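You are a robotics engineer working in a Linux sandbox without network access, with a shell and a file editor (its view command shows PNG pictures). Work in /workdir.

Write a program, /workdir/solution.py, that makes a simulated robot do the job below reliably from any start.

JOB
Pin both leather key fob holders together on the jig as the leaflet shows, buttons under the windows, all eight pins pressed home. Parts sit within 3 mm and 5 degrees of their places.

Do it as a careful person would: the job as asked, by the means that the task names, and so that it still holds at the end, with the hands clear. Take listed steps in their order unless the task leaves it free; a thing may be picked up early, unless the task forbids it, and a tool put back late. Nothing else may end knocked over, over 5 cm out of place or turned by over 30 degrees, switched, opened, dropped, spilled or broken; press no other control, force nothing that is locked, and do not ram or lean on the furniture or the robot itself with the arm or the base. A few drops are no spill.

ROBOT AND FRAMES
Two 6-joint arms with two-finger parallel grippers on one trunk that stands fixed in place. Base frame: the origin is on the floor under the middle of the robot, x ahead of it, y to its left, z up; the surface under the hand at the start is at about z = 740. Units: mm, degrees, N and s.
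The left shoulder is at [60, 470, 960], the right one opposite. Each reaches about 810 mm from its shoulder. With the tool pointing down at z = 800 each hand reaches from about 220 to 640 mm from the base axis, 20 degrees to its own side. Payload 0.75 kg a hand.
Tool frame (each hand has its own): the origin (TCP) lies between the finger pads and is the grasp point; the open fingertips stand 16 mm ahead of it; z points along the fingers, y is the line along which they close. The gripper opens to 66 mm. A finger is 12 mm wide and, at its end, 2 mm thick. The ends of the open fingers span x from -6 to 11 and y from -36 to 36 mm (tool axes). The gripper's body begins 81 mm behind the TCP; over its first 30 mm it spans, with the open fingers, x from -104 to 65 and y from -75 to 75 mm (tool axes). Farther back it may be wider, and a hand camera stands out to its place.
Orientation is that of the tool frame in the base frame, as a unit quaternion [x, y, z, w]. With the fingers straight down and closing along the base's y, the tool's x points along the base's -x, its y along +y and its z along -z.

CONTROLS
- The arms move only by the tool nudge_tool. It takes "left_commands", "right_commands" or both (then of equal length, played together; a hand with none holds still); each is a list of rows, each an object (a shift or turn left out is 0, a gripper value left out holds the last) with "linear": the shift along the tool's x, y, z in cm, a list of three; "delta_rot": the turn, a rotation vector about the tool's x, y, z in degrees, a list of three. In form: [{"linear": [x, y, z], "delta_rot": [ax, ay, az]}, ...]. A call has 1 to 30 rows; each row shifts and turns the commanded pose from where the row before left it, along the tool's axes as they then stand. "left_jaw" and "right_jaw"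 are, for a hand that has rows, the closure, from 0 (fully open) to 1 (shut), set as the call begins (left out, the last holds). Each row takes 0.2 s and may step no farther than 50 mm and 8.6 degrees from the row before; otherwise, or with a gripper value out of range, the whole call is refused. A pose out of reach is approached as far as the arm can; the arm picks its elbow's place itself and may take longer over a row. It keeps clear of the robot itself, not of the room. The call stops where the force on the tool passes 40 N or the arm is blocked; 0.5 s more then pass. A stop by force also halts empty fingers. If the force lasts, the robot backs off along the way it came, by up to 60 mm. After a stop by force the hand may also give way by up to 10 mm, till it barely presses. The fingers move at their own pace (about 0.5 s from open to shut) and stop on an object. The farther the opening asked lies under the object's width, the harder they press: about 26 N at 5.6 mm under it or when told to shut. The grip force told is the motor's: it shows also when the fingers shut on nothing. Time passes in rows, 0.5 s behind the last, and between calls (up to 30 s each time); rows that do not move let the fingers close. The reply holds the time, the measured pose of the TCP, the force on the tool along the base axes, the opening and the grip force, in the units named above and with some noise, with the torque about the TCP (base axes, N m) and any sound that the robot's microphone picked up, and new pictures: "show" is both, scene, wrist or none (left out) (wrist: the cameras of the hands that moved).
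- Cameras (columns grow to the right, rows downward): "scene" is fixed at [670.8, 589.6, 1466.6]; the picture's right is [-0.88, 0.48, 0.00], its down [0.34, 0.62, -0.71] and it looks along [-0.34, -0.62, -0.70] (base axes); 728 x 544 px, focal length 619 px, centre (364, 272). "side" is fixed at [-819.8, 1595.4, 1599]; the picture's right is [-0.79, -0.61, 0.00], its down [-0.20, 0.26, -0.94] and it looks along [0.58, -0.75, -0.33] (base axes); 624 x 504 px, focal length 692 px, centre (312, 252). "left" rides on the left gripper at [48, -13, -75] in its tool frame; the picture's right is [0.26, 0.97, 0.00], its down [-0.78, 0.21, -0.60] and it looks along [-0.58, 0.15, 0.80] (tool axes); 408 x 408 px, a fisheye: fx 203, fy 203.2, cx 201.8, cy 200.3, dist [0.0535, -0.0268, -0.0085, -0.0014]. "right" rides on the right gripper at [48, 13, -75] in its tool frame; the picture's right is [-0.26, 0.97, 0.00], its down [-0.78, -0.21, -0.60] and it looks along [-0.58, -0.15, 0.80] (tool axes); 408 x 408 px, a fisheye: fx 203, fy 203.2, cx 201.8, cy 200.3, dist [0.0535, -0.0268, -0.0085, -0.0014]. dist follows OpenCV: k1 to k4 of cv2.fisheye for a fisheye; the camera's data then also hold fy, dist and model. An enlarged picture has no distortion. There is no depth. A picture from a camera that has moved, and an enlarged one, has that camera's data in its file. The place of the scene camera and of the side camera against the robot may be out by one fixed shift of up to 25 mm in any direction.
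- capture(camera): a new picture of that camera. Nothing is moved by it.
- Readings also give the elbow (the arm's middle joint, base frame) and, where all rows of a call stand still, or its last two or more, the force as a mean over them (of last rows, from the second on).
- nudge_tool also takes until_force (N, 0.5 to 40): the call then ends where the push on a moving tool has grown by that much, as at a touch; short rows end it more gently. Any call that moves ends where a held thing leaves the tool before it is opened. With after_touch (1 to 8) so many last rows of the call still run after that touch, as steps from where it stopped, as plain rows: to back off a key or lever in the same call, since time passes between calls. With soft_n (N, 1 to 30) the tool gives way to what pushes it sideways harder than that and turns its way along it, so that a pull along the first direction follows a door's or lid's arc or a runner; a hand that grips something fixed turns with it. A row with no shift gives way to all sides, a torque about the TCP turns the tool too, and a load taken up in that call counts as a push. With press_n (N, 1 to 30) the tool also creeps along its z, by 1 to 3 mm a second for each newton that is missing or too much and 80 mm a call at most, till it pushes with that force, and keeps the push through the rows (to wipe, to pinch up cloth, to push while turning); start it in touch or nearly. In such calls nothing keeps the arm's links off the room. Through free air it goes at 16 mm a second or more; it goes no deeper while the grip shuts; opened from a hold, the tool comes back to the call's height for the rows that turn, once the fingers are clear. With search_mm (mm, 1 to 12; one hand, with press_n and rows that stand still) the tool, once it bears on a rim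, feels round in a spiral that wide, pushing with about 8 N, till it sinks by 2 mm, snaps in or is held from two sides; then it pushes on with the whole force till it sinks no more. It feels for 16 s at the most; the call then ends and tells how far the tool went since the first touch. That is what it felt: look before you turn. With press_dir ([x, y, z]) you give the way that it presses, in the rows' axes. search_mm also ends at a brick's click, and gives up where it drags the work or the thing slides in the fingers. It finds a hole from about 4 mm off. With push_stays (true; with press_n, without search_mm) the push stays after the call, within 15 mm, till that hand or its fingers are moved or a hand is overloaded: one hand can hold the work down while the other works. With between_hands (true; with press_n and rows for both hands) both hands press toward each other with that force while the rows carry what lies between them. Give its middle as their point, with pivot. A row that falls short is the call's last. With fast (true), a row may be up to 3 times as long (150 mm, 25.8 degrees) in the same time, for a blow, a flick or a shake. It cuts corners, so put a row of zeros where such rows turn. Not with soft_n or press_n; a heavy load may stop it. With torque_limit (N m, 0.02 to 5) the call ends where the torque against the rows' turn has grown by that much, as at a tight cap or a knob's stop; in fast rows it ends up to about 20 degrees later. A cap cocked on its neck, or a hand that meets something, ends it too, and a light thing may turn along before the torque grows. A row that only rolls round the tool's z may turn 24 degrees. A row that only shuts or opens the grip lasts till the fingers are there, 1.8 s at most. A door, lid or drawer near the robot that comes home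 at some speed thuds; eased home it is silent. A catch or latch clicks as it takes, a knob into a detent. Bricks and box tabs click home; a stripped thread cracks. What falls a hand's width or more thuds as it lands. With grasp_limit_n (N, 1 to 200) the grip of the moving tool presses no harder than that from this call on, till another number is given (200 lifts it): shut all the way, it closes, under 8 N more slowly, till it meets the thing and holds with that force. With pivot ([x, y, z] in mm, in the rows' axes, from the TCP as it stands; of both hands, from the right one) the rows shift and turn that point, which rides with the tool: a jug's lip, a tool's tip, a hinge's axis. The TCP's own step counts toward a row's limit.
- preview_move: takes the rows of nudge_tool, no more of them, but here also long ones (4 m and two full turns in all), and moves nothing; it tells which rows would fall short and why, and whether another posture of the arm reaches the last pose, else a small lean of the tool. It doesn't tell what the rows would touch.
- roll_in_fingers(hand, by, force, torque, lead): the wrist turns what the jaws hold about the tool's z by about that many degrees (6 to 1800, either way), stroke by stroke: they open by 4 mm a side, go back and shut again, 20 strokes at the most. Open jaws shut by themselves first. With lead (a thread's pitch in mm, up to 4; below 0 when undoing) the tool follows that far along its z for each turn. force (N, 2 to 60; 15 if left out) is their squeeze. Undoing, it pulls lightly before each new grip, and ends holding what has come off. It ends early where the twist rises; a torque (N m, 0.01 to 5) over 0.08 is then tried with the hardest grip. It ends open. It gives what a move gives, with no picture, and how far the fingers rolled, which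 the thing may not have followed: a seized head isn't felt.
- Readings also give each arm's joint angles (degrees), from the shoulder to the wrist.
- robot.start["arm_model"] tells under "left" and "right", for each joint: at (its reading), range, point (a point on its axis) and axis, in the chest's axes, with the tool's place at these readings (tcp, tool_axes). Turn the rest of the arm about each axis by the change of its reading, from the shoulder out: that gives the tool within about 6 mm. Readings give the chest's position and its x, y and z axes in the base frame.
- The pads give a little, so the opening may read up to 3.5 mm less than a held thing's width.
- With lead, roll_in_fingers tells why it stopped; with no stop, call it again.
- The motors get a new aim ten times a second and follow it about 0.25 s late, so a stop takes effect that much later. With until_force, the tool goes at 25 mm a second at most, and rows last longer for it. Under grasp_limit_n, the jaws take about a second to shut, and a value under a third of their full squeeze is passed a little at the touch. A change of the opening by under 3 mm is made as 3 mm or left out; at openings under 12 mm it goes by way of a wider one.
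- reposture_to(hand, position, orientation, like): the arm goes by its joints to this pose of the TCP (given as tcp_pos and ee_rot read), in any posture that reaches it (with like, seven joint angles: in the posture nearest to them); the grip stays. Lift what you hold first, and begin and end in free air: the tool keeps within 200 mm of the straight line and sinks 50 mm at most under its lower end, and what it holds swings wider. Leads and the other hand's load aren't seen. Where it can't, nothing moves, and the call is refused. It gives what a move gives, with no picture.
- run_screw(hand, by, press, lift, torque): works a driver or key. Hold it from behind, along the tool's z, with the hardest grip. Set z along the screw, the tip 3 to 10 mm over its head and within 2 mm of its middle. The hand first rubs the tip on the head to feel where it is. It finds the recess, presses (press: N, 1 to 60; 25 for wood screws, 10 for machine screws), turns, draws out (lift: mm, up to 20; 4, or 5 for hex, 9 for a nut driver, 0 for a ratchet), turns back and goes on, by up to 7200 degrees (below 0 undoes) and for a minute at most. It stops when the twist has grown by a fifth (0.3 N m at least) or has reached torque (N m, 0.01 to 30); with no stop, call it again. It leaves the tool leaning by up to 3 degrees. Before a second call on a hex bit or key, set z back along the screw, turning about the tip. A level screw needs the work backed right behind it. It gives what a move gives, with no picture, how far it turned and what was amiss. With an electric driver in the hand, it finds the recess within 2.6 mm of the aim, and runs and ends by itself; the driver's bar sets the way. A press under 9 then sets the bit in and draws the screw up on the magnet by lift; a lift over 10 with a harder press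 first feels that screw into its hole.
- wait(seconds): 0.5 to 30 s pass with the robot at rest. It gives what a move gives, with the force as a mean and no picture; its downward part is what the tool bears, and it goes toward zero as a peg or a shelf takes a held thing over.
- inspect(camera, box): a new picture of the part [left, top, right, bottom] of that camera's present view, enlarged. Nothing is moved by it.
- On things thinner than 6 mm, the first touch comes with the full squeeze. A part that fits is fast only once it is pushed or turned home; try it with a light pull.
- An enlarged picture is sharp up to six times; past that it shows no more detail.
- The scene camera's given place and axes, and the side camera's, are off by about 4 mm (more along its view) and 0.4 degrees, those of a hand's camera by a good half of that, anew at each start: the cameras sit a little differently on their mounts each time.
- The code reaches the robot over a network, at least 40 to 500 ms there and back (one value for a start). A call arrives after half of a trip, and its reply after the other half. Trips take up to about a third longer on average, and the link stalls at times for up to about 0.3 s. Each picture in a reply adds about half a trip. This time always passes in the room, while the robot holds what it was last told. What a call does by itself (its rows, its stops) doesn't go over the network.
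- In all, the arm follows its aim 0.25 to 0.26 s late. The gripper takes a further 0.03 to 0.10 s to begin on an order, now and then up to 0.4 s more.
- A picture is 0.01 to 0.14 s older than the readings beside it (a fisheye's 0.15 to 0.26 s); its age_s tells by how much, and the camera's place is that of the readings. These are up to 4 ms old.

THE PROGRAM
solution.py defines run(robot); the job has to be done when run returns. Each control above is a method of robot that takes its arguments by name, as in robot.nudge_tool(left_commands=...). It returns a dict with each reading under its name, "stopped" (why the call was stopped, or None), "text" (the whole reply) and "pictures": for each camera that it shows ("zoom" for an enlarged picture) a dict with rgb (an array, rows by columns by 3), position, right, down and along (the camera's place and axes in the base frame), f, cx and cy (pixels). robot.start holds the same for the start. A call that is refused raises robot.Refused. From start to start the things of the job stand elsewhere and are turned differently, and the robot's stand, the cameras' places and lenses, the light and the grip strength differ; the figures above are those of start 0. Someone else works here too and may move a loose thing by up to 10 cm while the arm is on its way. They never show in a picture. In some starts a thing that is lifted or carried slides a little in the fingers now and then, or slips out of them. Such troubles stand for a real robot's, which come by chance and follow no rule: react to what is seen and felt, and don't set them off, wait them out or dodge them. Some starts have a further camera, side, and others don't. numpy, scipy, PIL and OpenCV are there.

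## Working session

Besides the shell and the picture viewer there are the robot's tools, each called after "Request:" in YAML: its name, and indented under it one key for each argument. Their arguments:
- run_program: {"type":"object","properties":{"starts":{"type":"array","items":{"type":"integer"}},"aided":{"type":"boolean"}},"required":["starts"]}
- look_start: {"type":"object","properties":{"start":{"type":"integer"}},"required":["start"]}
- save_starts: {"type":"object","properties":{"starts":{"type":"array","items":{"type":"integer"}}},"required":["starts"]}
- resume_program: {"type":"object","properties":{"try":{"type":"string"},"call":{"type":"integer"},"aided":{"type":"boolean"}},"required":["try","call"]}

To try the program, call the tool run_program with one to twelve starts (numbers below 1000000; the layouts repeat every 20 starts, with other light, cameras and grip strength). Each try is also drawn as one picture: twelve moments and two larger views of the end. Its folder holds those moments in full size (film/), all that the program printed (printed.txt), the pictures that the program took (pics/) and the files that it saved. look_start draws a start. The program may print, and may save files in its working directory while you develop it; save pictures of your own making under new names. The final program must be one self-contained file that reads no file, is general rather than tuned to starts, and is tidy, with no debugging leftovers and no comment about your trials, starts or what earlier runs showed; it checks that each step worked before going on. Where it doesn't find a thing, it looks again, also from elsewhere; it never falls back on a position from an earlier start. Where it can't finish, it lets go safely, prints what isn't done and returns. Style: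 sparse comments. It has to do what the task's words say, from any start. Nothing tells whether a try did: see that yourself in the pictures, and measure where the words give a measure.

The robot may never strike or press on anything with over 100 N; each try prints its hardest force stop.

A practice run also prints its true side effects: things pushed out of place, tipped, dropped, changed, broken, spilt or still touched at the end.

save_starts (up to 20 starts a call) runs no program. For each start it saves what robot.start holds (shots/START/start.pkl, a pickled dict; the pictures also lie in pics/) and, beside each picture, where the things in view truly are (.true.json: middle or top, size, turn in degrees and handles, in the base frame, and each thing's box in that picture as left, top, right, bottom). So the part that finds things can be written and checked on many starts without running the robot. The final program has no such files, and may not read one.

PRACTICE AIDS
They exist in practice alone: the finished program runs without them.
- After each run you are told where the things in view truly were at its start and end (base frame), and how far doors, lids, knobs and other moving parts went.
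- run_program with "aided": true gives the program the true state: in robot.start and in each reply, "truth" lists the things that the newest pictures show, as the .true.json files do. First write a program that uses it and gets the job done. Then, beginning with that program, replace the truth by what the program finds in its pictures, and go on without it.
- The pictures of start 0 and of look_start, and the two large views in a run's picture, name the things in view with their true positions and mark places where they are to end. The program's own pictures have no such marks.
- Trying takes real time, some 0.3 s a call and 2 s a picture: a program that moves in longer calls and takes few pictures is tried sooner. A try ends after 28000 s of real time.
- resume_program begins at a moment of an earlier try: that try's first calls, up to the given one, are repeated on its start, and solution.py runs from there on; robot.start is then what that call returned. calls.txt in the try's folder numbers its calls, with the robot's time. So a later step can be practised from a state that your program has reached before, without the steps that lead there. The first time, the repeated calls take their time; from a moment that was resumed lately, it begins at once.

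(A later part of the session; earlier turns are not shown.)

```bash
cd /workdir; cat src/d_arm.py
```

```text
# ---------------------------------------------------------------- the arms

class Trouble(Exception):
    """A step did not work out; it may be tried again."""


def hinge(axis, angles):
    """Turns about the x (0), y (1) or z (2) axis, for any number of angles."""
    c, s = np.cos(np.radians(angles)), np.sin(np.radians(angles))
    i, j = (axis + 1) % 3, (axis + 2) % 3
    R = np.zeros(np.shape(angles) + (3, 3))
    R[..., axis, axis], R[..., i, i], R[..., j, j], R[..., i, j], R[..., j, i] = 1, c, c, -s, s
    return R


class Chain:
    """An arm's kinematics. Its angles are zero with the arm stretched straight up."""

    def __init__(self, start, side):
        model = start["arm_model"][side]
        P = np.array(model["point"]) + start["chest position"]
        upper = P[3] - P[1]
        self.shoulder = P[1]
        self.lengths = [np.linalg.norm(upper), np.linalg.norm(P[5] - P[3]), math.dist(model["tcp"], model["point"][5])]
        sign = math.copysign(1, model["axis"][0][2])
        crank = math.degrees(math.atan2(math.hypot(*upper[:2]), upper[2])) - model["at"][1]
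        self.signs, self.zeros = np.array([sign, 1, 1, sign, 1, sign]), np.array([0, crank, -crank, 0, 0, 0])
        self.low, self.high = (np.delete(model["range"], 2, 0) + self.zeros[:, None]).T
        self.low[2], self.low[4] = 14, 6

    def settle(self, angles, M):
        """The joint angles that agree best with the rounded readings of both the joints and the tool."""
        q = np.delete(angles, 2) * self.signs + self.zeros
        J = self.jacobian(q)
        return q + np.linalg.solve(J.T @ J + 1.2 * np.eye(6), J.T @ gap_between(self.forward(q), M))

    def links(self, q):
        """The tool's pose, and each joint's axis and a point on it."""
        R, p, axes, points = np.eye(3), self.shoulder, [], []
        for k, (axis, length) in enumerate(zip((2, 1, 1, 2, 1, 2), (0, *self.lengths[:2], 0, self.lengths[2], 0))):
            R = R @ hinge(axis, q[..., k])
            axes.append(R[..., axis])
            points.append(p + 0 * R[..., 2])
            p = p + R[..., 2] * length
        return pose(p, R), np.stack(axes, -2), np.stack(points, -2)

    def forward(self, q):
        return self.links(q)[0]

    def jacobian(self, q):
        M, axes, points = self.links(q)
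        return np.hstack([np.radians(np.cross(axes, M[:3, 3] - points)), axes]).T

    def levers(self, q):
        """How the hand's weight loads each joint."""
        M, axes, points = self.links(q)
        weight = M[..., :3, :] @ [-25, 0, -110, 1]
        return np.cross(weight[..., None, :] - points, axes)[..., 2] / [500, 500, 300, 100, 100, 100]

    def inverse(self, M):
        a, b, c = self.lengths
        w = M[..., :3, 3] - M[..., :3, 2] * c - self.shoulder
        d = np.minimum(np.linalg.norm(w, axis=-1), a + b - 1e-6)
        heading = np.degrees(np.arctan2(w[..., 1], w[..., 0]))
        slope = np.degrees(np.arctan2(np.hypot(w[..., 0], w[..., 1]), w[..., 2]))
        upper = slope - np.degrees(np.arccos((a * a + d * d - b * b) / (2 * a * d)))
        fore = slope + np.degrees(np.arccos((b * b + d * d - a * a) / (2 * b * d)))
        W = np.swapaxes(hinge(2, heading) @ hinge(1, fore), -1, -2) @ M[..., :3, :3]
        wrist = [np.arctan2(W[..., 1, 2], W[..., 0, 2]), np.arccos(np.clip(W[..., 2, 2], -1, 1)),
                 np.arctan2(W[..., 2, 1], -W[..., 2, 0])]
        return np.stack([heading, upper, fore - upper, *np.degrees(wrist)], -1)

    def room(self, q):
        """Degrees to the nearest limit, a straight elbow or wrist included."""
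        return np.minimum(q - self.low, self.high - q).min(-1)


class Calibration:
    """Where the tool truly is at given joint readings, learnt from the pictures by a Kalman filter.

    The state: a passing and a lasting offset of each joint, its sag, the shoulder's place, the tool's mount.
    """
    SPREAD = np.r_[0.1, 0.1, 0.1, 0.25, 0.2, 0.25, 1.5, 1.5, 1.5, 2, 2, 2, 0.01, 1.5, 1.5, 1.5, 1.5, 0.5,
                   20, 20, 5, 1.5, 1.5, 1.5, 0.4, 0.4, 0.4]

    def __init__(self, chain):
        self.chain, self.x, self.P = chain, np.zeros(len(self.SPREAD)), np.diag(self.SPREAD ** 2)
        self.posture = np.zeros(6)

    def offsets(self, q):
        return self.x[:6] + self.x[6:12] + self.x[12:18] * self.chain.levers(q)

    def true_pose(self, q):
        M = self.chain.forward(q + self.offsets(q))
        return pose(self.x[18:21]) @ M @ twist(self.x[21:], np.zeros(3))

    def joints_for(self, T):
        true = self.chain.inverse(pose(-self.x[18:21]) @ T @ inv(twist(self.x[21:], np.zeros(3))))
        q = true - self.offsets(true - self.offsets(true))
        q[..., 2] *= true[..., 2] > 8
        return q

    def slopes(self, q):
        J, R = self.chain.jacobian(q + self.offsets(q)), self.true_pose(q)[:3, :3]
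        return np.hstack([J, J, J * self.chain.levers(q), np.eye(6, 3), np.kron(np.eye(2), R)])

    def spread(self, q):
        H = self.slopes(q)
        return np.linalg.cholesky(H @ self.P @ H.T + 1e-6 * np.eye(6))

    def age(self, q):
        """The passing offsets fade with the distance from the posture in which they were learnt."""
        keep, self.posture = math.exp(-np.abs(q - self.posture) @ [8, 8, 6, 3, 3, 1.5] / 150), q
        self.x[:6] *= keep
        self.P[:6] *= keep
        self.P[:, :6] *= keep
        self.P[:6, :6] += np.diag(self.SPREAD[:6] ** 2) * (1 - keep ** 2)

    def doubt(self, factor):
        self.P[:6, :6] += np.diag((factor * self.SPREAD[:6]) ** 2)

    def learn(self, q, seen, information):
        floor = np.diag([0.1, 0.1, 0.1, 0.04, 0.04, 0.04]) ** 2
        H = self.slopes(q)
        S = H @ self.P @ H.T
        for _ in range(2):
            self.x += self.P @ H.T @ np.linalg.solve(S + 1e-5 * np.eye(6), gap_between(self.true_pose(q), seen))
        noise = np.linalg.inv(information + 1e-6 * np.eye(6)) + floor
        self.P -= self.P @ H.T @ np.linalg.solve(S + noise, H @ self.P)
        self.P = (self.P + self.P.T) / 2


class Friction:
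    """Each joint rests a little off its command (sag), and follows it only beyond a dead band (play).

    Each move misses its aim by a new small shift, and each turn leaves a small error till the next.
    A Kalman filter learns the sags, the plays and that error.
    """
    STIFFNESS = np.array([3000, 4700, 3900, 2700, 2700, 2700])  # N mm for each degree
    SHIFT_ERROR, TURN_ERROR = np.array([0.22, 0.22, 0.4]), 0.25

    def __init__(self):
        self.x = np.array([0, 0.4, -0.1, 0, 0, 0, 0.15, 0.85, 0.43, 0.16, 0.18, 0.17, 0, 0, 0])
        self.P = np.diag(np.r_[0.05, 0.2, 0.15, 0.08, 0.15, 0.05, 0.25 * self.x[6:12], 0, 0, 0] ** 2)
        self.gearing = np.zeros((6, 6))

    def response(self, q, command, x=None):
        x = self.x if x is None else x
        pull, play = command + x[..., :6] + x[..., 12:] @ self.gearing[:, 3:].T - q, np.abs(x[..., 6:12])
        return pull - 0.95 * np.clip(pull, -play, play)

    def lag(self, way):
        return self.x[:6] - 0.95 * way * self.x[6:12]

    def samples(self, n, rng):
        """States that may be the true one, and the errors of joint angles that a move may bring."""
        z = rng.standard_normal((n // 2, 18))
        z = np.vstack([z, -z]) / np.sqrt(np.mean(z ** 2, 0))
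        x = self.x + z[:, :15] @ np.linalg.cholesky(self.P + 1e-9 * np.eye(15)).T
        return x, (self.SHIFT_ERROR * z[:, 15:]) @ self.gearing[:, :3].T

    def age(self, jacobian, travel, turned):
        self.gearing = np.linalg.inv(jacobian)
        drift = np.array([0.2, 1, 1, 0.6, 0.6, 0.2, 0.2, 1, 0.6, 0.3, 0.3, 0.2, 0, 0, 0])
        self.P += np.diag(drift ** 2) * (1e-5 + min(4e-5 * travel, 0.004))
        if turned:
            self.x[12:], self.P[12:], self.P[:, 12:] = 0, 0, 0
            self.P[12:, 12:] = self.TURN_ERROR ** 2 * np.eye(3)

    def learn(self, q, command, moved):
        """Learns from the joints that have moved from q, or should have."""
        expected = self.response(q, command)
        way = np.sign(expected + moved)
        least = 0.05 * self.x[6:12] + 0.04
        H = np.hstack([np.eye(6), -0.95 * np.diag(way), self.gearing[:, 3:]])
        noise = (self.gearing[:, :3] * self.SHIFT_ERROR ** 2) @ self.gearing[:, :3].T
        noise += np.diag(np.where(way * moved > least, 0.03, np.where(way * expected > least, 0.07, 100)) ** 2)
        gain = self.P @ H.T @ np.linalg.inv(H @ self.P @ H.T + noise)
        self.x += gain @ np.clip(q + moved - command - H @ self.x, -1.5, 1.5)
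        self.x[6:12] = np.clip(self.x[6:12], 0.05, 1.4)
        self.P -= gain @ H @ self.P


class Arm:
    """Moves are planned in joint angles and sent as rows, with each joint's friction allowed for."""

    def __init__(self, robot, side):
        self.robot, self.side, self.sign = robot, side, 1 if side == "left" else -1
        self.chain = Chain(robot.start, side)
        self.calibration = Calibration(self.chain)
        self.friction = Friction()
        self.sounds = set()
        self.note(robot.start)
        self.command = self.chain.inverse(self.read)
        self.lens = View(robot.start["pictures"][side])
        self.camera = inv(self.read) @ self.lens.read
        self.fingers = [Body("finger", finger_shape(k), pose(), k) for k in (1, -1)]
        self.palm = Body("palm", palm_shape(self.sign), pose())
        self.held, self.hold = None, None
        self.aim, self.snags = None, []  # the pose being made for, and those at which something went wrong

    def note(self, reply):
        def get(name):
            return np.array(reply[f"{self.side}_{name}"], float)
        self.reply, self.gap = reply, float(get("finger_gap"))
        self.sounds.update(re.findall(r"\w+", " ".join(re.findall(r"heard:.*", reply.get("text", "")))))
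        self.read = pose(get("tcp_pos"), Rotation.from_quat(get("ee_rot")).as_matrix())
        self.q = self.chain.settle(get("joint angles"), self.read)

    @property
    def pose(self):
        return self.calibration.true_pose(self.q)

    def riders(self):
        """The hand's own parts and what it holds, each put where it now is."""
        T = self.palm.pose = self.pose
        for finger in self.fingers:
            finger.pose = T @ pose([0, finger.side * self.gap / 2, 0])
        if self.held:
            self.held.pose = T @ self.hold
        return self.fingers + [self.palm] + [self.held] * bool(self.held)

    def send(self, waypoints, still=0, opening=None, **options):
        """Commands these joint angles, a row each. Returns why the arm stopped early, or None."""
        rows, M = [], self.chain.forward(self.command)
        for q in waypoints:
            step = inv(M) @ self.chain.forward(q)
            shift, turned = step[:3, 3].round(1), turn_of(step[:3, :3]).round(2)
            rows.append({"linear": (shift / 10).tolist(), "delta_rot": turned.tolist()})
            M = M @ pose(shift, turn(turned))
        command = self.chain.inverse(M)
        self.friction.age(self.chain.jacobian(command), np.abs(command - self.command).sum(),
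                          any(any(row["delta_rot"]) for row in rows))
        rows += [{"linear": [0, 0, 0]}] * still
        if opening is not None:
            options[f"{self.side}_jaw"] = float(np.clip(1 - opening / 66, 0, 1))
        for k in range(0, len(rows), 30):
            self.note(self.robot.nudge_tool(**{f"{self.side}_commands": rows[k:k + 30]}, **options))
            if self.reply["stopped"]:
                self.command = self.q.copy()
                return self.reply["stopped"]
        self.command = command
        return None

    def line(self, a, b, step):
        """Joint angles from a to b, close enough for one row each."""
        for n in range(1 + int(np.abs(b - a).max() / 9), 200):
            points = np.linspace(a, b, n + 1)
            M = self.chain.forward(points)
            turned = Rotation.from_matrix(M[1:, :3, :3] @ np.swapaxes(M[:-1, :3, :3], 1, 2)).magnitude()
            if np.linalg.norm(np.diff(M[:, :3, 3], axis=0), axis=1).max() < step and np.degrees(turned.max()) < 8:
                break
        return list(points[1:])

    def follow(self, path, step=40, free=True, **options):
        """Goes through these joint angles; free says that nothing will be touched."""
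        waypoints, q, command = [], self.q, self.command
        for goal in path:
            before, moving = q, np.abs(goal - q) > 0.05
            lag = np.where(moving, self.friction.lag(np.sign(goal - q)), q - command)
            if np.abs(goal - q).max() > 0.5 and np.abs(q - lag - command).max() > 0.5:
                waypoints += 2 * waypoints[-1:] + self.line(command, q - lag, 45)  # dwell, then take up the play
                command = q - lag
            waypoints += self.line(command, goal - lag, step)
            q, command = goal, goal - lag
        stopped = self.send(waypoints, **options)
        if free and not stopped:
            self.friction.learn(before, self.command, self.q - before)
        return stopped

    def slide(self, shift, step=5, **options):
        """Shifts the command without turning it, which the arm follows more exactly than any turn."""
        M, n = self.chain.forward(self.command), int(np.linalg.norm(shift) / step) + 1
        return self.send([self.chain.inverse(shifted(M, np.multiply(shift, k / n))) for k in range(1, n + 1)], **options)

    def trim(self, point, goal, weight, onward=0.0, push=None):
        """Brings a point given in tool axes to goal by the slide that is expected to miss least.

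        A miss in height counts by weight, and the swerve that a further descent would begin with by
        onward. Where there may be a touch, push is its force, and the slide is kept short.
        """
        T, q, friction = self.pose, self.q, self.friction
        J = self.chain.jacobian(q + self.calibration.offsets(q))
        at_point = J[:3] + np.radians(np.cross(J[3:].T, T[:3, :3] @ point)).T
        per_shift = np.linalg.inv(self.chain.jacobian(self.command))[:, :3]
        loaded = self.command + np.degrees(at_point[2]) * (push or 0) / friction.STIFFNESS
        wanted, rng = goal - apply(T, point), np.random.default_rng(0)
        shift, (states, errors) = wanted, friction.samples(20, rng)
        thrift = 0.001 if push is None else 0.03 / (1 + push) ** 2
        for width in (8, 4, 2, 1, 0.4, 0.15):
            tries = shift + np.vstack([np.zeros(3), width * rng.standard_normal((150, 3))])
            command = loaded + (tries @ per_shift.T)[:, None]
            moved = friction.response(q, command + errors, states)
            further = friction.response(q + moved, command - 3 * per_shift[:, 2], states)
            misses = (moved @ at_point.T - wanted) * [1, 1, weight], onward * (further @ at_point.T + 3 * UP) * [1, 1, 0.3]
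            cost = sum(np.sum(miss ** 2, 2).mean(1) for miss in misses) + thrift * np.sum((tries - wanted) ** 2, 1)
            shift = tries[np.argmin(cost)]
        if self.slide(shift, 5, still=1 if push is None else 3):
            raise Trouble(f"the {self.side} hand met something")
        if push is None:
            friction.learn(q, self.command, self.q - q)

    def sink(self, point, goal, push=None):
        """Lowers the point to goal without turning back, steering as it goes."""
        above, owed = (apply(self.pose, point) - goal)[2], 0
        for _ in range(8 if push is None else 5):
            if above < 0.8:
                break
            if not owed:
                known = copy.deepcopy(self.friction)
            before, aim = above, max(0.6 * above - 1.2, 0)
            self.trim(point, goal + aim * UP, 0.5 if above > 3 else 0.8, 0.7, push)
            above = (apply(self.pose, point) - goal)[2]
            owed = 0 if before - above > 0.4 else owed + max(before - aim, 3)
            if owed > 11:
                self.friction = known
                if push is None and above > 3:
                    raise Trouble(f"the {self.side} hand was held up")
                break

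    def home_in(self, point, goal, tolerance, slack, push=None):
        """Trims till the point is at goal, within slack mm in height, or nearly so."""
        for n in range(10):
            miss = apply(self.pose, point) - goal
            level = abs(miss[2]) < slack + 0.1 * n
            if level and np.abs(miss[:2]).max() < tolerance + 0.04 * n:
                break
            self.trim(point, goal, 0.35 if level else 1.2, 0, push)

    def miss(self, T, points):
        """How far some points of the tool are off their places at pose T: aside at worst, and above."""
        off = apply(self.pose, points) - apply(T, points)
        return np.hypot(off[:, 0], off[:, 1]).max(), off[:, 2].mean()

    def set_jaws(self, opening, **options):
        return self.send([], 4, opening, **options)


def tool_axes(heading, tilt, roll=0.0):
    """Fingers down, leaning toward heading by tilt; with no roll the camera trails on the low side."""
    return hinge(2, heading) @ hinge(1, 180 - np.asarray(tilt, float)) @ hinge(2, roll)
```

```bash
cd /workdir; cat src/e_bench.py src/f_plan.py
```

```text
# ---------------------------------------------------------------- what is where

LYING = rot_y(90)


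def sure(result, share=0.5, count=30):
    return result.share >= share and result.count >= count


def spun_like(place, other):
    """A pin's pose, spun about its own axis to be as near as can be to another."""
    x = place[:3, :3].T @ other[:3, 0]
    return place @ pose(R=rot_z(math.degrees(math.atan2(x[1], x[0]))))


def best_of(tries):
    return max(tries, key=lambda t: t[0].count * t[0].share)


class Bench:
    """The model of the bench, kept in step with what the cameras see."""

    def __init__(self, robot):
        self.robot = robot
        self.arms = [Arm(robot, "left"), Arm(robot, "right")]
        self.board = Body("board", board_shape(), pose())
        self.jig = Body("jig", jig_shape(), pose([-9, 0, NEST_Z]))
        self.fixed = [self.board, self.jig] + [Body("rack", rack_shape(), pose([-120, 279 * k, BOARD_Z])) for k in (1, -1)]
        self.fixed.append(Body("rests", rests_shape(), pose()))
        self.leaflet = Body("leaflet", leaflet_shape(), pose([190, -70, TABLE_Z + 2]))
        self.platform = Body("platform", platform_shape(), pose())
        self.parts = {}
        for k, colour in LEATHER.items():
            for kind, shape, y, z in (("plain shell", plain_shape(colour), 155, 765), ("welt", welt_shape(), 243, 759),
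                                      ("window shell", window_shape(colour), 331, 759)):
                self.parts[kind, k] = Body(kind, shape, pose([35, k * y, z]), k)
        self.loose = list(self.parts.values())
        for k, colour in REMOTE.items():
            self.parts["remote", k] = Body("remote", remote_shape(colour), pose([0, 0, BOARD_Z + 8.9]), k)
        self.pin_shape = pin_shape()

    @property
    def pins(self):
        return [body for body in self.loose if body.kind == "pin"]

    def bodies(self, arm=None):
        resting = [b for b in self.loose if all(b is not a.held for a in self.arms)]
        return self.fixed + [self.leaflet, self.platform] + resting + (arm.riders() if arm else [])

    def place_of(self, kind, side):
        return self.jig.pose @ pose([0, side * NEST_Y, LAYERS[kind]])

    def terrain(self, without=None, ghosts=()):
        return Terrain([b for b in self.bodies() if b is not without] + list(ghosts))

    def stacks(self):
        """The parts as they will lie on the jig."""
        return [Body(b.kind, b.shape, self.place_of(b.kind, b.side)) for b in self.parts.values()]

    # ---- pictures

    def picture(self, arm, around=None):
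        """A new picture from the hand: the whole of it, or enlarged around some points."""
        if around is None:
            view = View(self.robot.capture(camera=arm.side)["pictures"][arm.side])
        else:
            arm.lens.pose = arm.pose @ arm.camera
            uv = arm.lens.project(around)[0]
            half = np.clip(np.ptp(uv, axis=0).max() / 2, 34, 150)
            middle = np.clip((uv.min(0) + uv.max(0)) / 2, half, arm.lens.size - half)
            box = [int(v) for v in (*(middle - half), *(middle + half))]
            view = View(self.robot.inspect(camera=arm.side, box=box)["pictures"]["zoom"])
        view.pose = arm.pose @ arm.camera
        return view

    def look(self, arm, around=None, skip=None, insist=True):
        """Takes a wide picture, and a close one if asked, and learns from them where the hand is."""
        marks = [b for b in self.bodies() if b in self.fixed or (b.kind in LAYERS and b is not skip)]
        arm.note(self.robot.wait(seconds=0.5))
        arm.calibration.age(arm.q)
        views = [self.picture(arm)]
        if not self.register(arm, views, marks, (0.7, 4, 10) if insist else (0.7, 2)) and insist:
            raise Trouble(f"the {arm.side} camera can't make out the bench")
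        if around is not None:
            views.append(self.picture(arm, around() if callable(around) else around))
        return views

    def sharpen(self, arm, views, marks):
        """Learns from a close picture just where the hand is against these marks."""
        calibration, scene, T = arm.calibration, self.bodies(arm), arm.pose
        calibration.doubt(0.3)
        result = fit_camera(views[1:], marks, scene, T[:3, 3], calibration.spread(arm.q), 3, arm.riders())
        if sure(result, 0.45, 30):
            calibration.learn(arm.q, views[1].pose @ inv(arm.camera), result.information)
        for view in views:
            view.pose = arm.pose @ arm.camera

    def register(self, arm, views, marks, doubts):
        calibration = arm.calibration
        for doubt in doubts:
            calibration.doubt(doubt)
            scene, T = self.bodies(arm), arm.pose
            result = fit_camera(views, marks, scene, T[:3, 3], calibration.spread(arm.q), 4, arm.riders())
            if sure(result, 0.45, 60) or sure(result, 0.8, 30):
                calibration.learn(arm.q, views[0].pose @ inv(arm.camera), result.information)
                return True
            for view in views:
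                view.pose = T @ arm.camera
        return False

    def measure_fingers(self, arm):
        """Finds how the camera sits against the fingertips."""
        tips = apply(arm.pose, box((-8, 14), (-40, 40), (2, 18)))
        view = self.picture(arm, tips)
        scene, T = self.bodies(arm), arm.pose
        result = fit_camera([view], arm.fingers, scene, view.pose[:3, 3].copy(), spread_of(2.5, 0.25), 4)
        if not sure(result, 0.5, 80):
            raise Trouble(f"the {arm.side} camera can't make out its fingers")
        arm.camera = inv(T) @ view.pose

    def measure_hold(self, arm, views):
        """Finds how the held thing sits in the fingers. Returns whether it could."""
        body, T, tries = arm.held, arm.pose, []
        for shift, angle in ((1.5, 3), (3, 7), (5, 14)):
            spread = np.kron(np.eye(2), T[:3, :3]) @ spread_of([shift, 0.5, shift], [0.5 * angle, angle, 0.5 * angle])
            tries.append((fit_body(views, body, self.bodies(arm), spread, 4, apply(T, PAD)), body.pose))
            if sure(tries[-1][0], 0.65, 25):
                break
        result, place = best_of(tries)
        if sure(result, 0.45, 25):
            arm.hold = inv(T) @ place
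        return sure(result, 0.45, 25)

    # ---- finding things

    def find_kit(self, views):
        """Finds the board with its kit, wherever it lies in front of the robot; the fixed cameras are trusted most."""
        kit, found, likely = self.fixed + self.loose, [], (500, -40, 0)
        starts = [np.array([x, y, 0]) for x in range(380, 661, 40) for y in range(-160, 161, 40)]
        for view in views:
            tilt, tries = 0.5 if view.dist is None else 3, []
            for start in sorted(starts, key=lambda p: math.dist(p, likely)):
                view.pose = shifted(view.read, -start)
                result = fit_camera([view], kit, kit, self.jig.at, spread_of([20, 20, 12], [tilt, tilt, 3]), 4)
                tries.append((result, view.pose))
                if sure(result, 0.6, 200):
                    break
            result, view.pose = best_of(tries)
            if sure(result, 0.4, 150):
                found.append((result.share - tilt / 10, view))
                likely = (view.read @ inv(view.pose))[:3, 3] * [1, 1, 0]
        if not found:
            raise Trouble("the kit was not found")
        best = max(found, key=lambda f: f[0])[1]
        M = best.read @ inv(best.pose)
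        M = pose([*apply(M, BOARD_Z * UP)[:2], 0], rot_z(yaw_of(M)))
        for thing in kit + views:
            thing.pose = M @ thing.pose
        self.find_leaflet([view for _, view in found])

    def find_leaflet(self, views):
        tries = []
        for x in (160, 195, 230):
            for y in range(-200, 121, 64):
                self.leaflet.pose = self.board.pose @ pose([x, y, TABLE_Z + 2])
                spread = spread_of([18, 30, 0.1], [0.01, 0.01, 5])
                tries.append((fit_body(views, self.leaflet, self.bodies(), spread), self.leaflet.pose))
        self.leaflet.pose = max(tries, key=lambda t: t[0].count)[1]

    def refit(self, arm, views, body, start, shift, angle):
        """Fits a thing that lies about, within the freedom that its lying leaves it. Returns the fit and the pose."""
        body.pose = start
        level = abs(lean_of(body.pose) - 90 * (body.kind == "pin")) < 2
        tilt = (1 if body.kind == "pin" else 0.3 + 0.1 * angle) if level else 0.7 * angle
        spread = spread_of([shift, shift, 0.3 + (0.05 if level else 0.4) * shift], [tilt, tilt, angle])
        return fit_body(views, body, self.bodies(arm), spread, 4), body.pose

    def guesses(self, body, place, view):
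        """The ways in which a thing spotted at this place may be lying."""
        terrain, eye, rind = self.terrain(body), view.pose[:3, 3], rind_of(body.shape)
        ray, turns = unit(place[:3, 3] - eye), [place[:3, :3], rot_z(180) @ place[:3, :3]]
        near = apply(place, np.vstack([rind, rind * [-1, -1, -1]]) * 1.2)
        floor = terrain.under(near)
        if np.ptp(floor) > 3:
            uphill = np.r_[(floor - floor.mean()) @ near[:, :2], 0]
            for R, angle in [(R, angle) for R in turns for angle in (14, 30)]:
                turns.append(turn(angle * unit(np.cross(-R[:, 2] if body.kind == "pin" else uphill, UP))) @ R)
        poses = []
        for R in turns + [rot_y(180)] * (body.kind == "pin"):
            base = np.array([-PIN_RADIUS * UP]) if body.kind == "pin" and abs(R[2, 2]) < 0.1 else rind @ R.T
            for dx, dy in ((0, 0), (-6, -6), (-6, 6), (6, -6), (6, 6)):
                at = place[:3, 3]
                for _ in range(2):
                    z = (terrain.under(base + at + [dx, dy, 0]) - base[:, 2]).max()
                    at = eye + ray * (z - eye[2]) / ray[2]
                if all(M[1] is not R or abs(M[0][2] - z) > 4 for M in poses):
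                    poses.append((at, R))
        return [pose(at, R) for at, R in poses]

    def confirm(self, arm, body, place, wide):
        """Looks closely at a place where a thing was spotted, and puts it in the model if it is there."""
        before, body.pose = body.pose, place
        radius = np.linalg.norm(corners_of(body) - body.at, axis=1).max()
        view = self.picture(arm, body.at + radius * np.vstack([np.eye(3), -np.eye(3)]))
        result, body.pose = best_of([self.refit(arm, [view], body, M, 3, 9) for M in self.guesses(body, place, wide)])
        twin = any(b is not body and b.kind == body.kind and math.dist(b.at, body.at) < 9 for b in self.loose)
        if twin or not sure(result, 0.5, 25):
            body.pose = before
            return False
        if body not in self.loose:
            self.loose.append(body)
        return True

    def spy(self, arm, body, shift=np.zeros(3)):
        """Brings the pose of a thing under the hand up to date; it may have gone by up to shift. Returns whether it could."""
        before = body.pose
        views = self.look(arm, lambda: np.vstack([corners_of(body, 4) + k * shift for k in (0, 1)]), body, False)
        tries = [self.refit(arm, views, body, shifted(before, k * shift), 3, 4)
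                 for k in np.linspace(0, 1, 1 + int(np.linalg.norm(shift) / 3.5))]
        if not sure(best_of(tries)[0], 0.65):
            tries.append(self.refit(arm, views, body, before, 7, 12))
        if not sure(best_of(tries)[0], 0.55):
            level = rot_z(yaw_of(before)) if body.kind != "pin" else rot_z(yaw_of(before[:, 2:])) @ LYING
            tries += [self.refit(arm, views, body, M, 3, 9) for M in self.guesses(body, pose(before[:3, 3], level), views[0])]
        result, place = best_of(tries)
        found = sure(result, 0.48)
        body.pose = before if not found else spun_like(place, before) if body.kind == "pin" else place
        return found

    def track(self, arm, views, body):
        """Follows a part that may have slid on its stack. Returns whether it is still to be seen."""
        before, tries = body.pose, []
        for shift in (1, 3):
            body.pose = before
            spread = spread_of([shift, shift, 0.01], [0.01, 0.01, shift])
            tries.append((fit_body(views, body, self.bodies(arm), spread, 4), body.pose))
        result, place = best_of(tries)
        body.pose = place if sure(result, 0.45) else before
        return sure(result, 0.45)

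    def seek(self, arm, view, body, most=1):
        """Looks in a wide picture for a thing that is not in the model, or for more pins."""
        rest = {"pin": 752, "remote": BOARD_Z + 8.9, "plain shell": 760}.get(body.kind, 755)
        probe = Body(body.kind, body.shape, pose([0, 0, rest], LYING if body.kind == "pin" else np.eye(3)))
        scene, eye, misses = self.bodies(arm), view.pose[:3, 3], 0
        for place in spot(view, probe, scene, *(self.board.at[:2] + [[-260, -520], [260, 520]])):
            ray = unit(place[:3, 3] - eye)
            first = scene[cast(scene, eye, ray[None])[1][0]]
            if first.kind in ("finger", "palm", "platform", "leaflet") or ray[2] > -0.55:
                continue
            if any(np.linalg.norm(np.cross(b.at - eye, ray)) < (8 if b in scene else 18)
                   for b in self.loose if b.kind == body.kind):
                continue
            if self.confirm(arm, body, place, view):
                body, most = Body("pin", self.pin_shape, pose()), most - 1
            else:
                misses += 1
            if most == 0 or misses == (5 if probe.kind == "pin" else 2):
                return

    @property
    def missing(self):
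        return [body for body in self.parts.values() if body not in self.loose]

    def seek_missing(self, arm, view):
        for body in self.missing:
            self.seek(arm, view, body)
        if len(self.pins) < 8:
            self.seek(arm, view, Body("pin", self.pin_shape, pose()), 8 - len(self.pins))


# ---------------------------------------------------------------- choosing grasps and ways

# For each way to pinch a part: the fingers' turn on it, the width, the opening, their lowest corner's height, a cost.
PINCHES = {"plain shell": [(0, 58, 66, -0.7, 0)], "welt": [(0, 58, 66, 0.6, 0)], "window shell": [(0, 41.5, 50, 3.9, 0)],
           "remote": [(0, 35, 49, -1.5, 0), (90, 58, 66, -1.5, 3)]}
STOP_COST, DEAD_END_COST = 12, 40


def grid(*ranges):
    return [a.ravel().astype(float) for a in np.meshgrid(*ranges, indexing="ij")]


class Grasps:
    """Poses of the tool in a thing's own axes, each with the width pinched, the opening and a cost."""

    def __init__(self, tools, width, opening, cost):
        self.tools = tools
        self.width, self.opening, self.cost = (a + np.zeros(tools.shape[:-2]) for a in (width, opening, cost))

    def __getitem__(self, i):
        return Grasps(self.tools[i], self.width[i], self.opening[i], self.cost[i])


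def part_grasps(kind):
    reach = {"remote": 6, "window shell": 12}.get(kind, 24)
    alongs, sways = ((-1, 0, 1), (-30, -15, 0, 15, 30)) if kind == "remote" else ((-1, -0.5, 0, 0.5, 1), [0])
    way, tilt, roll, along, sway, wide = grid(range(len(PINCHES[kind])), range(-55, 56, 5), (0, 180), alongs, sways, (1, 0))
    yaw, width, opening, low, cost = np.array(PINCHES[kind])[way.astype(int)].T
    across = hinge(2, yaw) @ hinge(0, sway)
    R = across @ hinge(1, 180 - tilt) @ hinge(2, roll)
    a = np.radians(tilt)
    tip = np.column_stack([along * reach - 4 * (kind == "welt") + 2 * np.sin(a), 0 * a, low + 5 * np.abs(np.sin(a))])
    view = np.abs(tilt + np.where(roll > 0, -25, 25))
    cost = cost + view / 25 + np.abs(along) * 1.5 + 2 * (1 - wide)
    return Grasps(pose(np.einsum("nij,nj->ni", across, tip) - R @ PAD, R), width,
                  np.where(wide, opening, width + 5), cost)


def pin_grasps(bends, rolls, level=0.0, width=2 * PIN_RADIUS, depths=(3.2, 2), cost=0):
    """The fingers take the pin at a level along it, and point along the needle or off it by bend."""
    bend, roll, depth, wide = grid(bends, rolls, depths, (1, 0))
    R = hinge(1, 180 - bend) @ hinge(2, roll)
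    cost = cost + np.abs(bend - 58) / 15 + 2 * (depths[0] - depth) + 2 * (1 - wide)
    tip = level * UP - np.einsum("nij,nj->ni", R, PAD - np.outer(depth, UP))
    return Grasps(pose(tip, R), width, width + np.where(wide, 10.8, 4.8), cost)


@functools.lru_cache(None)
def grasps_for(kind, last_leg):
    if kind != "pin":
        return part_grasps(kind)
    if last_leg:
        return pin_grasps((35, 45, 52, 60), [180])
    sets = [pin_grasps((35, 45, 52, 60, 68, 76, 90, 105, 120, 135, 150, 165), (0, 180)),
            pin_grasps((45, 60, 75, 90, 105), (0, 180), PIN_COLLAR + 0.5, 7.7, (2.5, 1.5), 4)]
    return Grasps(*(np.concatenate([vars(s)[name] for s in sets]) for name in ("tools", "width", "opening", "cost")))


def touches(rolls):
    """The shut fingertips from all sides, with their lowest point on the origin."""
    heading, tilt, roll = grid(range(0, 360, 15), range(0, 51, 10), rolls)
    R = tool_axes(heading, tilt, roll)
    lowest = PAD - np.sign(R[:, 2].round(3)) * [5, 1.5, 0]
    return Grasps(pose(-np.einsum("nij,nj->ni", R, lowest), R), 0, 0, np.abs(tilt - 12) / 15 + np.abs(roll - 180) / 90)


def variants(body, place):
    """All the poses that come to the same for this thing."""
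    if body.kind != "pin":
        return place[None]
    return spun_like(place, pose(R=LYING)) @ pose(R=hinge(2, np.arange(0.0, 360, 10)))


def strain(arm, T):
    """A cost for tool poses that rises near the arm's limits, and near poses at which something went wrong."""
    cost, down = np.full(T.shape[:-2], np.inf), T[..., 2, 2] < -0.15
    room = np.minimum(*(arm.chain.room(arm.calibration.joints_for(shifted(T[down], h * UP))) for h in (0, 40)))
    cost[down] = np.where(room > 5, (np.maximum(24 - room, 0) / 8) ** 2, np.inf)
    for snag in arm.snags:
        near = np.linalg.norm(T[..., :3, 3] - snag[:3, 3], axis=-1) < 30
        cost += 2.5 * near * (np.sum(T[..., :3, :3] * snag[:3, :3], axis=(-1, -2)) > 2.7)
    return cost + 12 * np.abs(T[..., 2, 1])


def cheapest(arm, terrain, T, opening, cost=0.0, slack=0.2):
    """For each row of tool poses, the cost and the number of the best that is in reach and clear."""
    cost, opening, rows = cost + strain(arm, T), np.broadcast_to(opening, T.shape[:2]), np.arange(len(T))
    checked = np.isinf(cost)
    while True:
        best = cost.argmin(1)
        i = np.flatnonzero(~checked[rows, best])
        if not len(i):
            return cost[rows, best], best
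        j = best[i]
        clear, wider = (terrain.clearance(arm, T[i, j], opening[i, j], k) for k in (0, 2))
        cost[i, j] += np.where(clear > -slack, (wider < clear - 2) + 3 * np.maximum(-clear, 0), np.inf)
        checked[i, j] = True


def free_places(bench, terrain, body):
    """Poses in which the thing can lie on the board, well clear of all else."""
    x, y, yaw = grid((-135, -105, -75, -45, 0, 45, 80), range(-320, 321, 40), range(0, 360, 30))
    R = LYING if body.kind == "pin" else np.eye(3)
    rind = rind_of(body.shape)
    places = bench.board.pose @ pose(np.column_stack([x, y, 0 * x + BOARD_Z - (rind @ R[2]).min()]), hinge(2, yaw) @ R)
    points = rind[::len(rind) // 60] @ np.swapaxes(places[:, :3, :3], 1, 2) + places[:, None, :3, 3]
    return places[(terrain.under(points, 6).max(1) < BOARD_Z + 1) & (terrain.under(points).min(1) > BOARD_Z - 1)]


class Leg:
    """One carry of a thing: from source to place, which is its goal or else a stop on the way."""

    def __init__(self, cost, arm, body, grasp, source, place, last):
        self.cost, self.arm, self.body, self.grasp = cost, arm, body, grasp
        self.source, self.place, self.last = source, place, last


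class Planner:
    """Finds the next leg that brings one of some like things to a goal."""

    def __init__(self, bench, bodies, goal):
        self.bench, self.bodies, like = bench, bodies, bodies[0]
        self.goals, self.last_grasps = variants(like, goal), grasps_for(like.kind, True)
        self.here = bench.terrain()
        self.there = bench.terrain(like if len(bodies) == 1 else None, [Body(like.kind, like.shape, goal)])
        self.around = {body: bench.terrain(body) if body.kind == "pin" else self.here for body in bodies}

    def reach(self, arm, terrain, places, grasps, extra=0.0, slack=0.2):
        return cheapest(arm, terrain, places @ grasps.tools[:, None], grasps.opening[:, None], extra, slack)

    def finishes(self):
        return {arm: self.reach(arm, self.there, self.goals, self.last_grasps) for arm in self.bench.arms}

    def stops(self):
        """Free places on the board, each with the cost of going on from there."""
        later = self.bench.terrain(None, self.bench.stacks())
        places = free_places(self.bench, later, self.bodies[0])
        onward = np.full(len(places), DEAD_END_COST, float)
        for arm, (finish, _) in self.finishes.items():
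            cost = finish + self.last_grasps.cost
            good = np.argsort(cost)[:8]
            grasps = self.last_grasps[good]
            onward = np.minimum(onward, cheapest(arm, later, places[:, None] @ grasps.tools, grasps.opening, cost[good])[0])
        return places, onward + STOP_COST + np.linalg.norm(places[:, :2, 3] - self.bench.jig.at[:2], axis=1) / 200

    def leg(self, arm, body, grasps, last, slack):
        sources, start = variants(body, body.pose), 0.0
        if arm.held is not body:
            start, source = self.reach(arm, self.around[body], sources, grasps, 0.0, slack)
        cost = grasps.cost + start
        good = np.argsort(cost)[:min(np.isfinite(cost).sum(), 10000 if last else 60)]
        if not len(good):
            return None
        places, extra = (self.goals, 0.0) if last else self.stops
        end, place = self.reach(arm, self.there if last else self.here, places, grasps[good], extra, slack)
        k = np.argmin(cost[good] + end)
        source = None if arm.held is body else sources[source[good[k]]]
        return Leg(cost[good[k]] + end[k], arm, body, grasps[good[k]], source, places[place[k]], last)

    def best(self, choices, slacks, may_finish):
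        for slack in slacks:
            legs = []
            for last in (True, False)[not may_finish:]:
                if last or not any(leg.cost < STOP_COST + 3 for leg in legs):
                    legs += filter(None, (self.leg(arm, body, grasps, last, slack) for arm, body, grasps in choices(last)))
            if any(np.isfinite(leg.cost) for leg in legs):
                return min(legs, key=lambda leg: leg.cost)
        return None

    def fetch(self, may_finish):
        return self.best(lambda last: [(arm, body, grasps_for(body.kind, last))
                                       for arm in self.bench.arms for body in self.bodies], (0.2, 0.8), may_finish)

    def go_on(self, arm, opening, may_finish):
        """The leg for what the hand holds, as it holds it."""
        grasps = Grasps(inv(arm.hold)[None], arm.gap, opening, 0)
        return self.best(lambda last: [(arm, arm.held, grasps)], (1.5, 4, 10), may_finish)


def boxed_in(bench, pin):
    """Whether a pin lies so near the jig that the stacks would be in the way of picking it up."""
    x, y, _ = apply(inv(bench.jig.pose), pin.at)
    if abs(x + 10) > 125 or abs(y) > 160:
        return False
    later, grasps = bench.terrain(pin, bench.stacks()), grasps_for("pin", True)
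    tools = variants(pin, pin.pose) @ grasps.tools[:, None]
    cost = min(cheapest(arm, later, tools, grasps.opening[:, None])[0].min() for arm in bench.arms)
    return cost > 10 or later.under(apply(pin.pose, rind_of(pin.shape)), 3).max() > NEST_Z - 1


def way_out(bench, arm):
    """The shortest level shift that brings the held thing out from under the welts and their rings."""
    body, T = arm.held, arm.pose
    roofs = [b for b in bench.loose if b.kind == "welt" and b is not body]
    roof, floor = Terrain(roofs), Terrain([b for b in bench.bodies() if b not in roofs])
    rind = apply(T @ arm.hold, rind_of(body.shape))
    ways = hinge(2, np.arange(0.0, 360, 30))[:, :, 0]
    for shift in [np.zeros(3)] + [length * way for length in (8, 16, 24, 32, 44) for way in ways]:
        if (roof.under(rind + shift, 3) < rind[:, 2] + 4).all():
            if not shift.any() or floor.clearance(arm, shifted(T, shift + 4 * UP)[None], arm.gap, 0, apply(inv(T), rind))[0] > 0:
                return shift
    return np.zeros(3)


def best_touch(bench, terrain, points, rolls, along=None):
    """The cost, the arm and the pose about the origin for shut fingertips that can touch all these points.

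    Where along is given, the long side of their ends should lie that way.
    """
    tips, found = touches(rolls), []
    for arm in bench.arms:
        cost = tips.cost + sum(cheapest(arm, terrain, shifted(tips.tools, p)[:, None], 0)[0] for p in points)
        if along is not None:
            cost += 12 * (1 - (tips.tools[:, :3, 0] @ along) ** 2)
        found.append((cost.min(), arm, tips.tools[cost.argmin()]))
    return min(found, key=lambda f: f[0])


def can_roll(body):
    return body.kind == "pin" and abs(body.pose[2, 2]) < 0.7


def plan_drag(bench, body, in_vain):
    """How a fingertip on a hemmed-in thing can roll or draw it into the open: cost, arm, tool, start and shift."""
    terrain, rind = bench.terrain(body), apply(body.pose, rind_of(body.shape))
    knob = apply(body.pose, [-10 * (body.kind == "remote"), 0, 0])
    if can_roll(body):
        top, ways, length = knob + PIN_RADIUS * UP, np.outer([1, -1], unit(np.cross(body.pose[:3, 2], UP))), 8
    else:
        top = rind[np.argmax(rind[:, 2] - 0.15 * np.linalg.norm(rind[:, :2] - knob[:2], axis=1))]
        ways, length = hinge(2, np.arange(0.0, 360, 30))[:, :, 0], 28
    options, floor = [], rind[:, 2].min()
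    for way in ways:
        blocked = max((terrain.under(rind + k * length * way) - rind[:, 2]).max() for k in (0.3, 0.5, 0.8))
        near = [np.minimum(terrain.under(knob + k * way, level) - floor, 25) for k in (14, 25) for level in (4, 5, 6, 7)]
        tried = sum(math.dist(at, body.at) < 5 and way @ unit(shift) > 0.8 for at, shift in in_vain)
        options.append((4 * np.clip(blocked - 1, 0, 8) + np.abs(near).mean() + 8 * tried + way[0] / 2, way))
    found = []
    for worth, way in sorted(options, key=lambda o: o[0])[:3]:
        ends = (-4, 12) if can_roll(body) else (0, length)
        cost, arm, tool = best_touch(bench, terrain, [top + k * way for k in ends], (0, 90, 180, 270),
                                     way if can_roll(body) else None)
        found.append((cost + worth, arm, tool, top, length * way))
    return min(found, key=lambda f: f[0])


def travel(bench, arm, q, **options):
    """Goes to these joint angles, lifting the arm at its shoulder wherever the way is not clear."""
    load = apply(arm.hold, rind_of(arm.held.shape)) if arm.held else ()
    steps = np.array([arm.q] + arm.line(arm.q, q, 20))
    ends = arm.calibration.true_pose(steps)
    reach = np.linalg.norm(ends[:, :2, 3] - arm.chain.shoulder[:2], axis=1)
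    clear = bench.terrain().clearance(arm, ends, 66 if not arm.held else arm.gap, 3, load)
    lift = np.degrees(np.maximum(20 - clear, 0) / reach)
    lift = np.maximum.reduce([lift, np.r_[lift[1:], 0], np.r_[0, lift[:-1]]])
    steps[:, 1] -= lift
    path = list(steps[int(lift[0] == 0):]) + [q] * bool(lift[-1])
    if arm.follow(path, **options):
        raise Trouble(f"the {arm.side} arm was stopped on its way")
```

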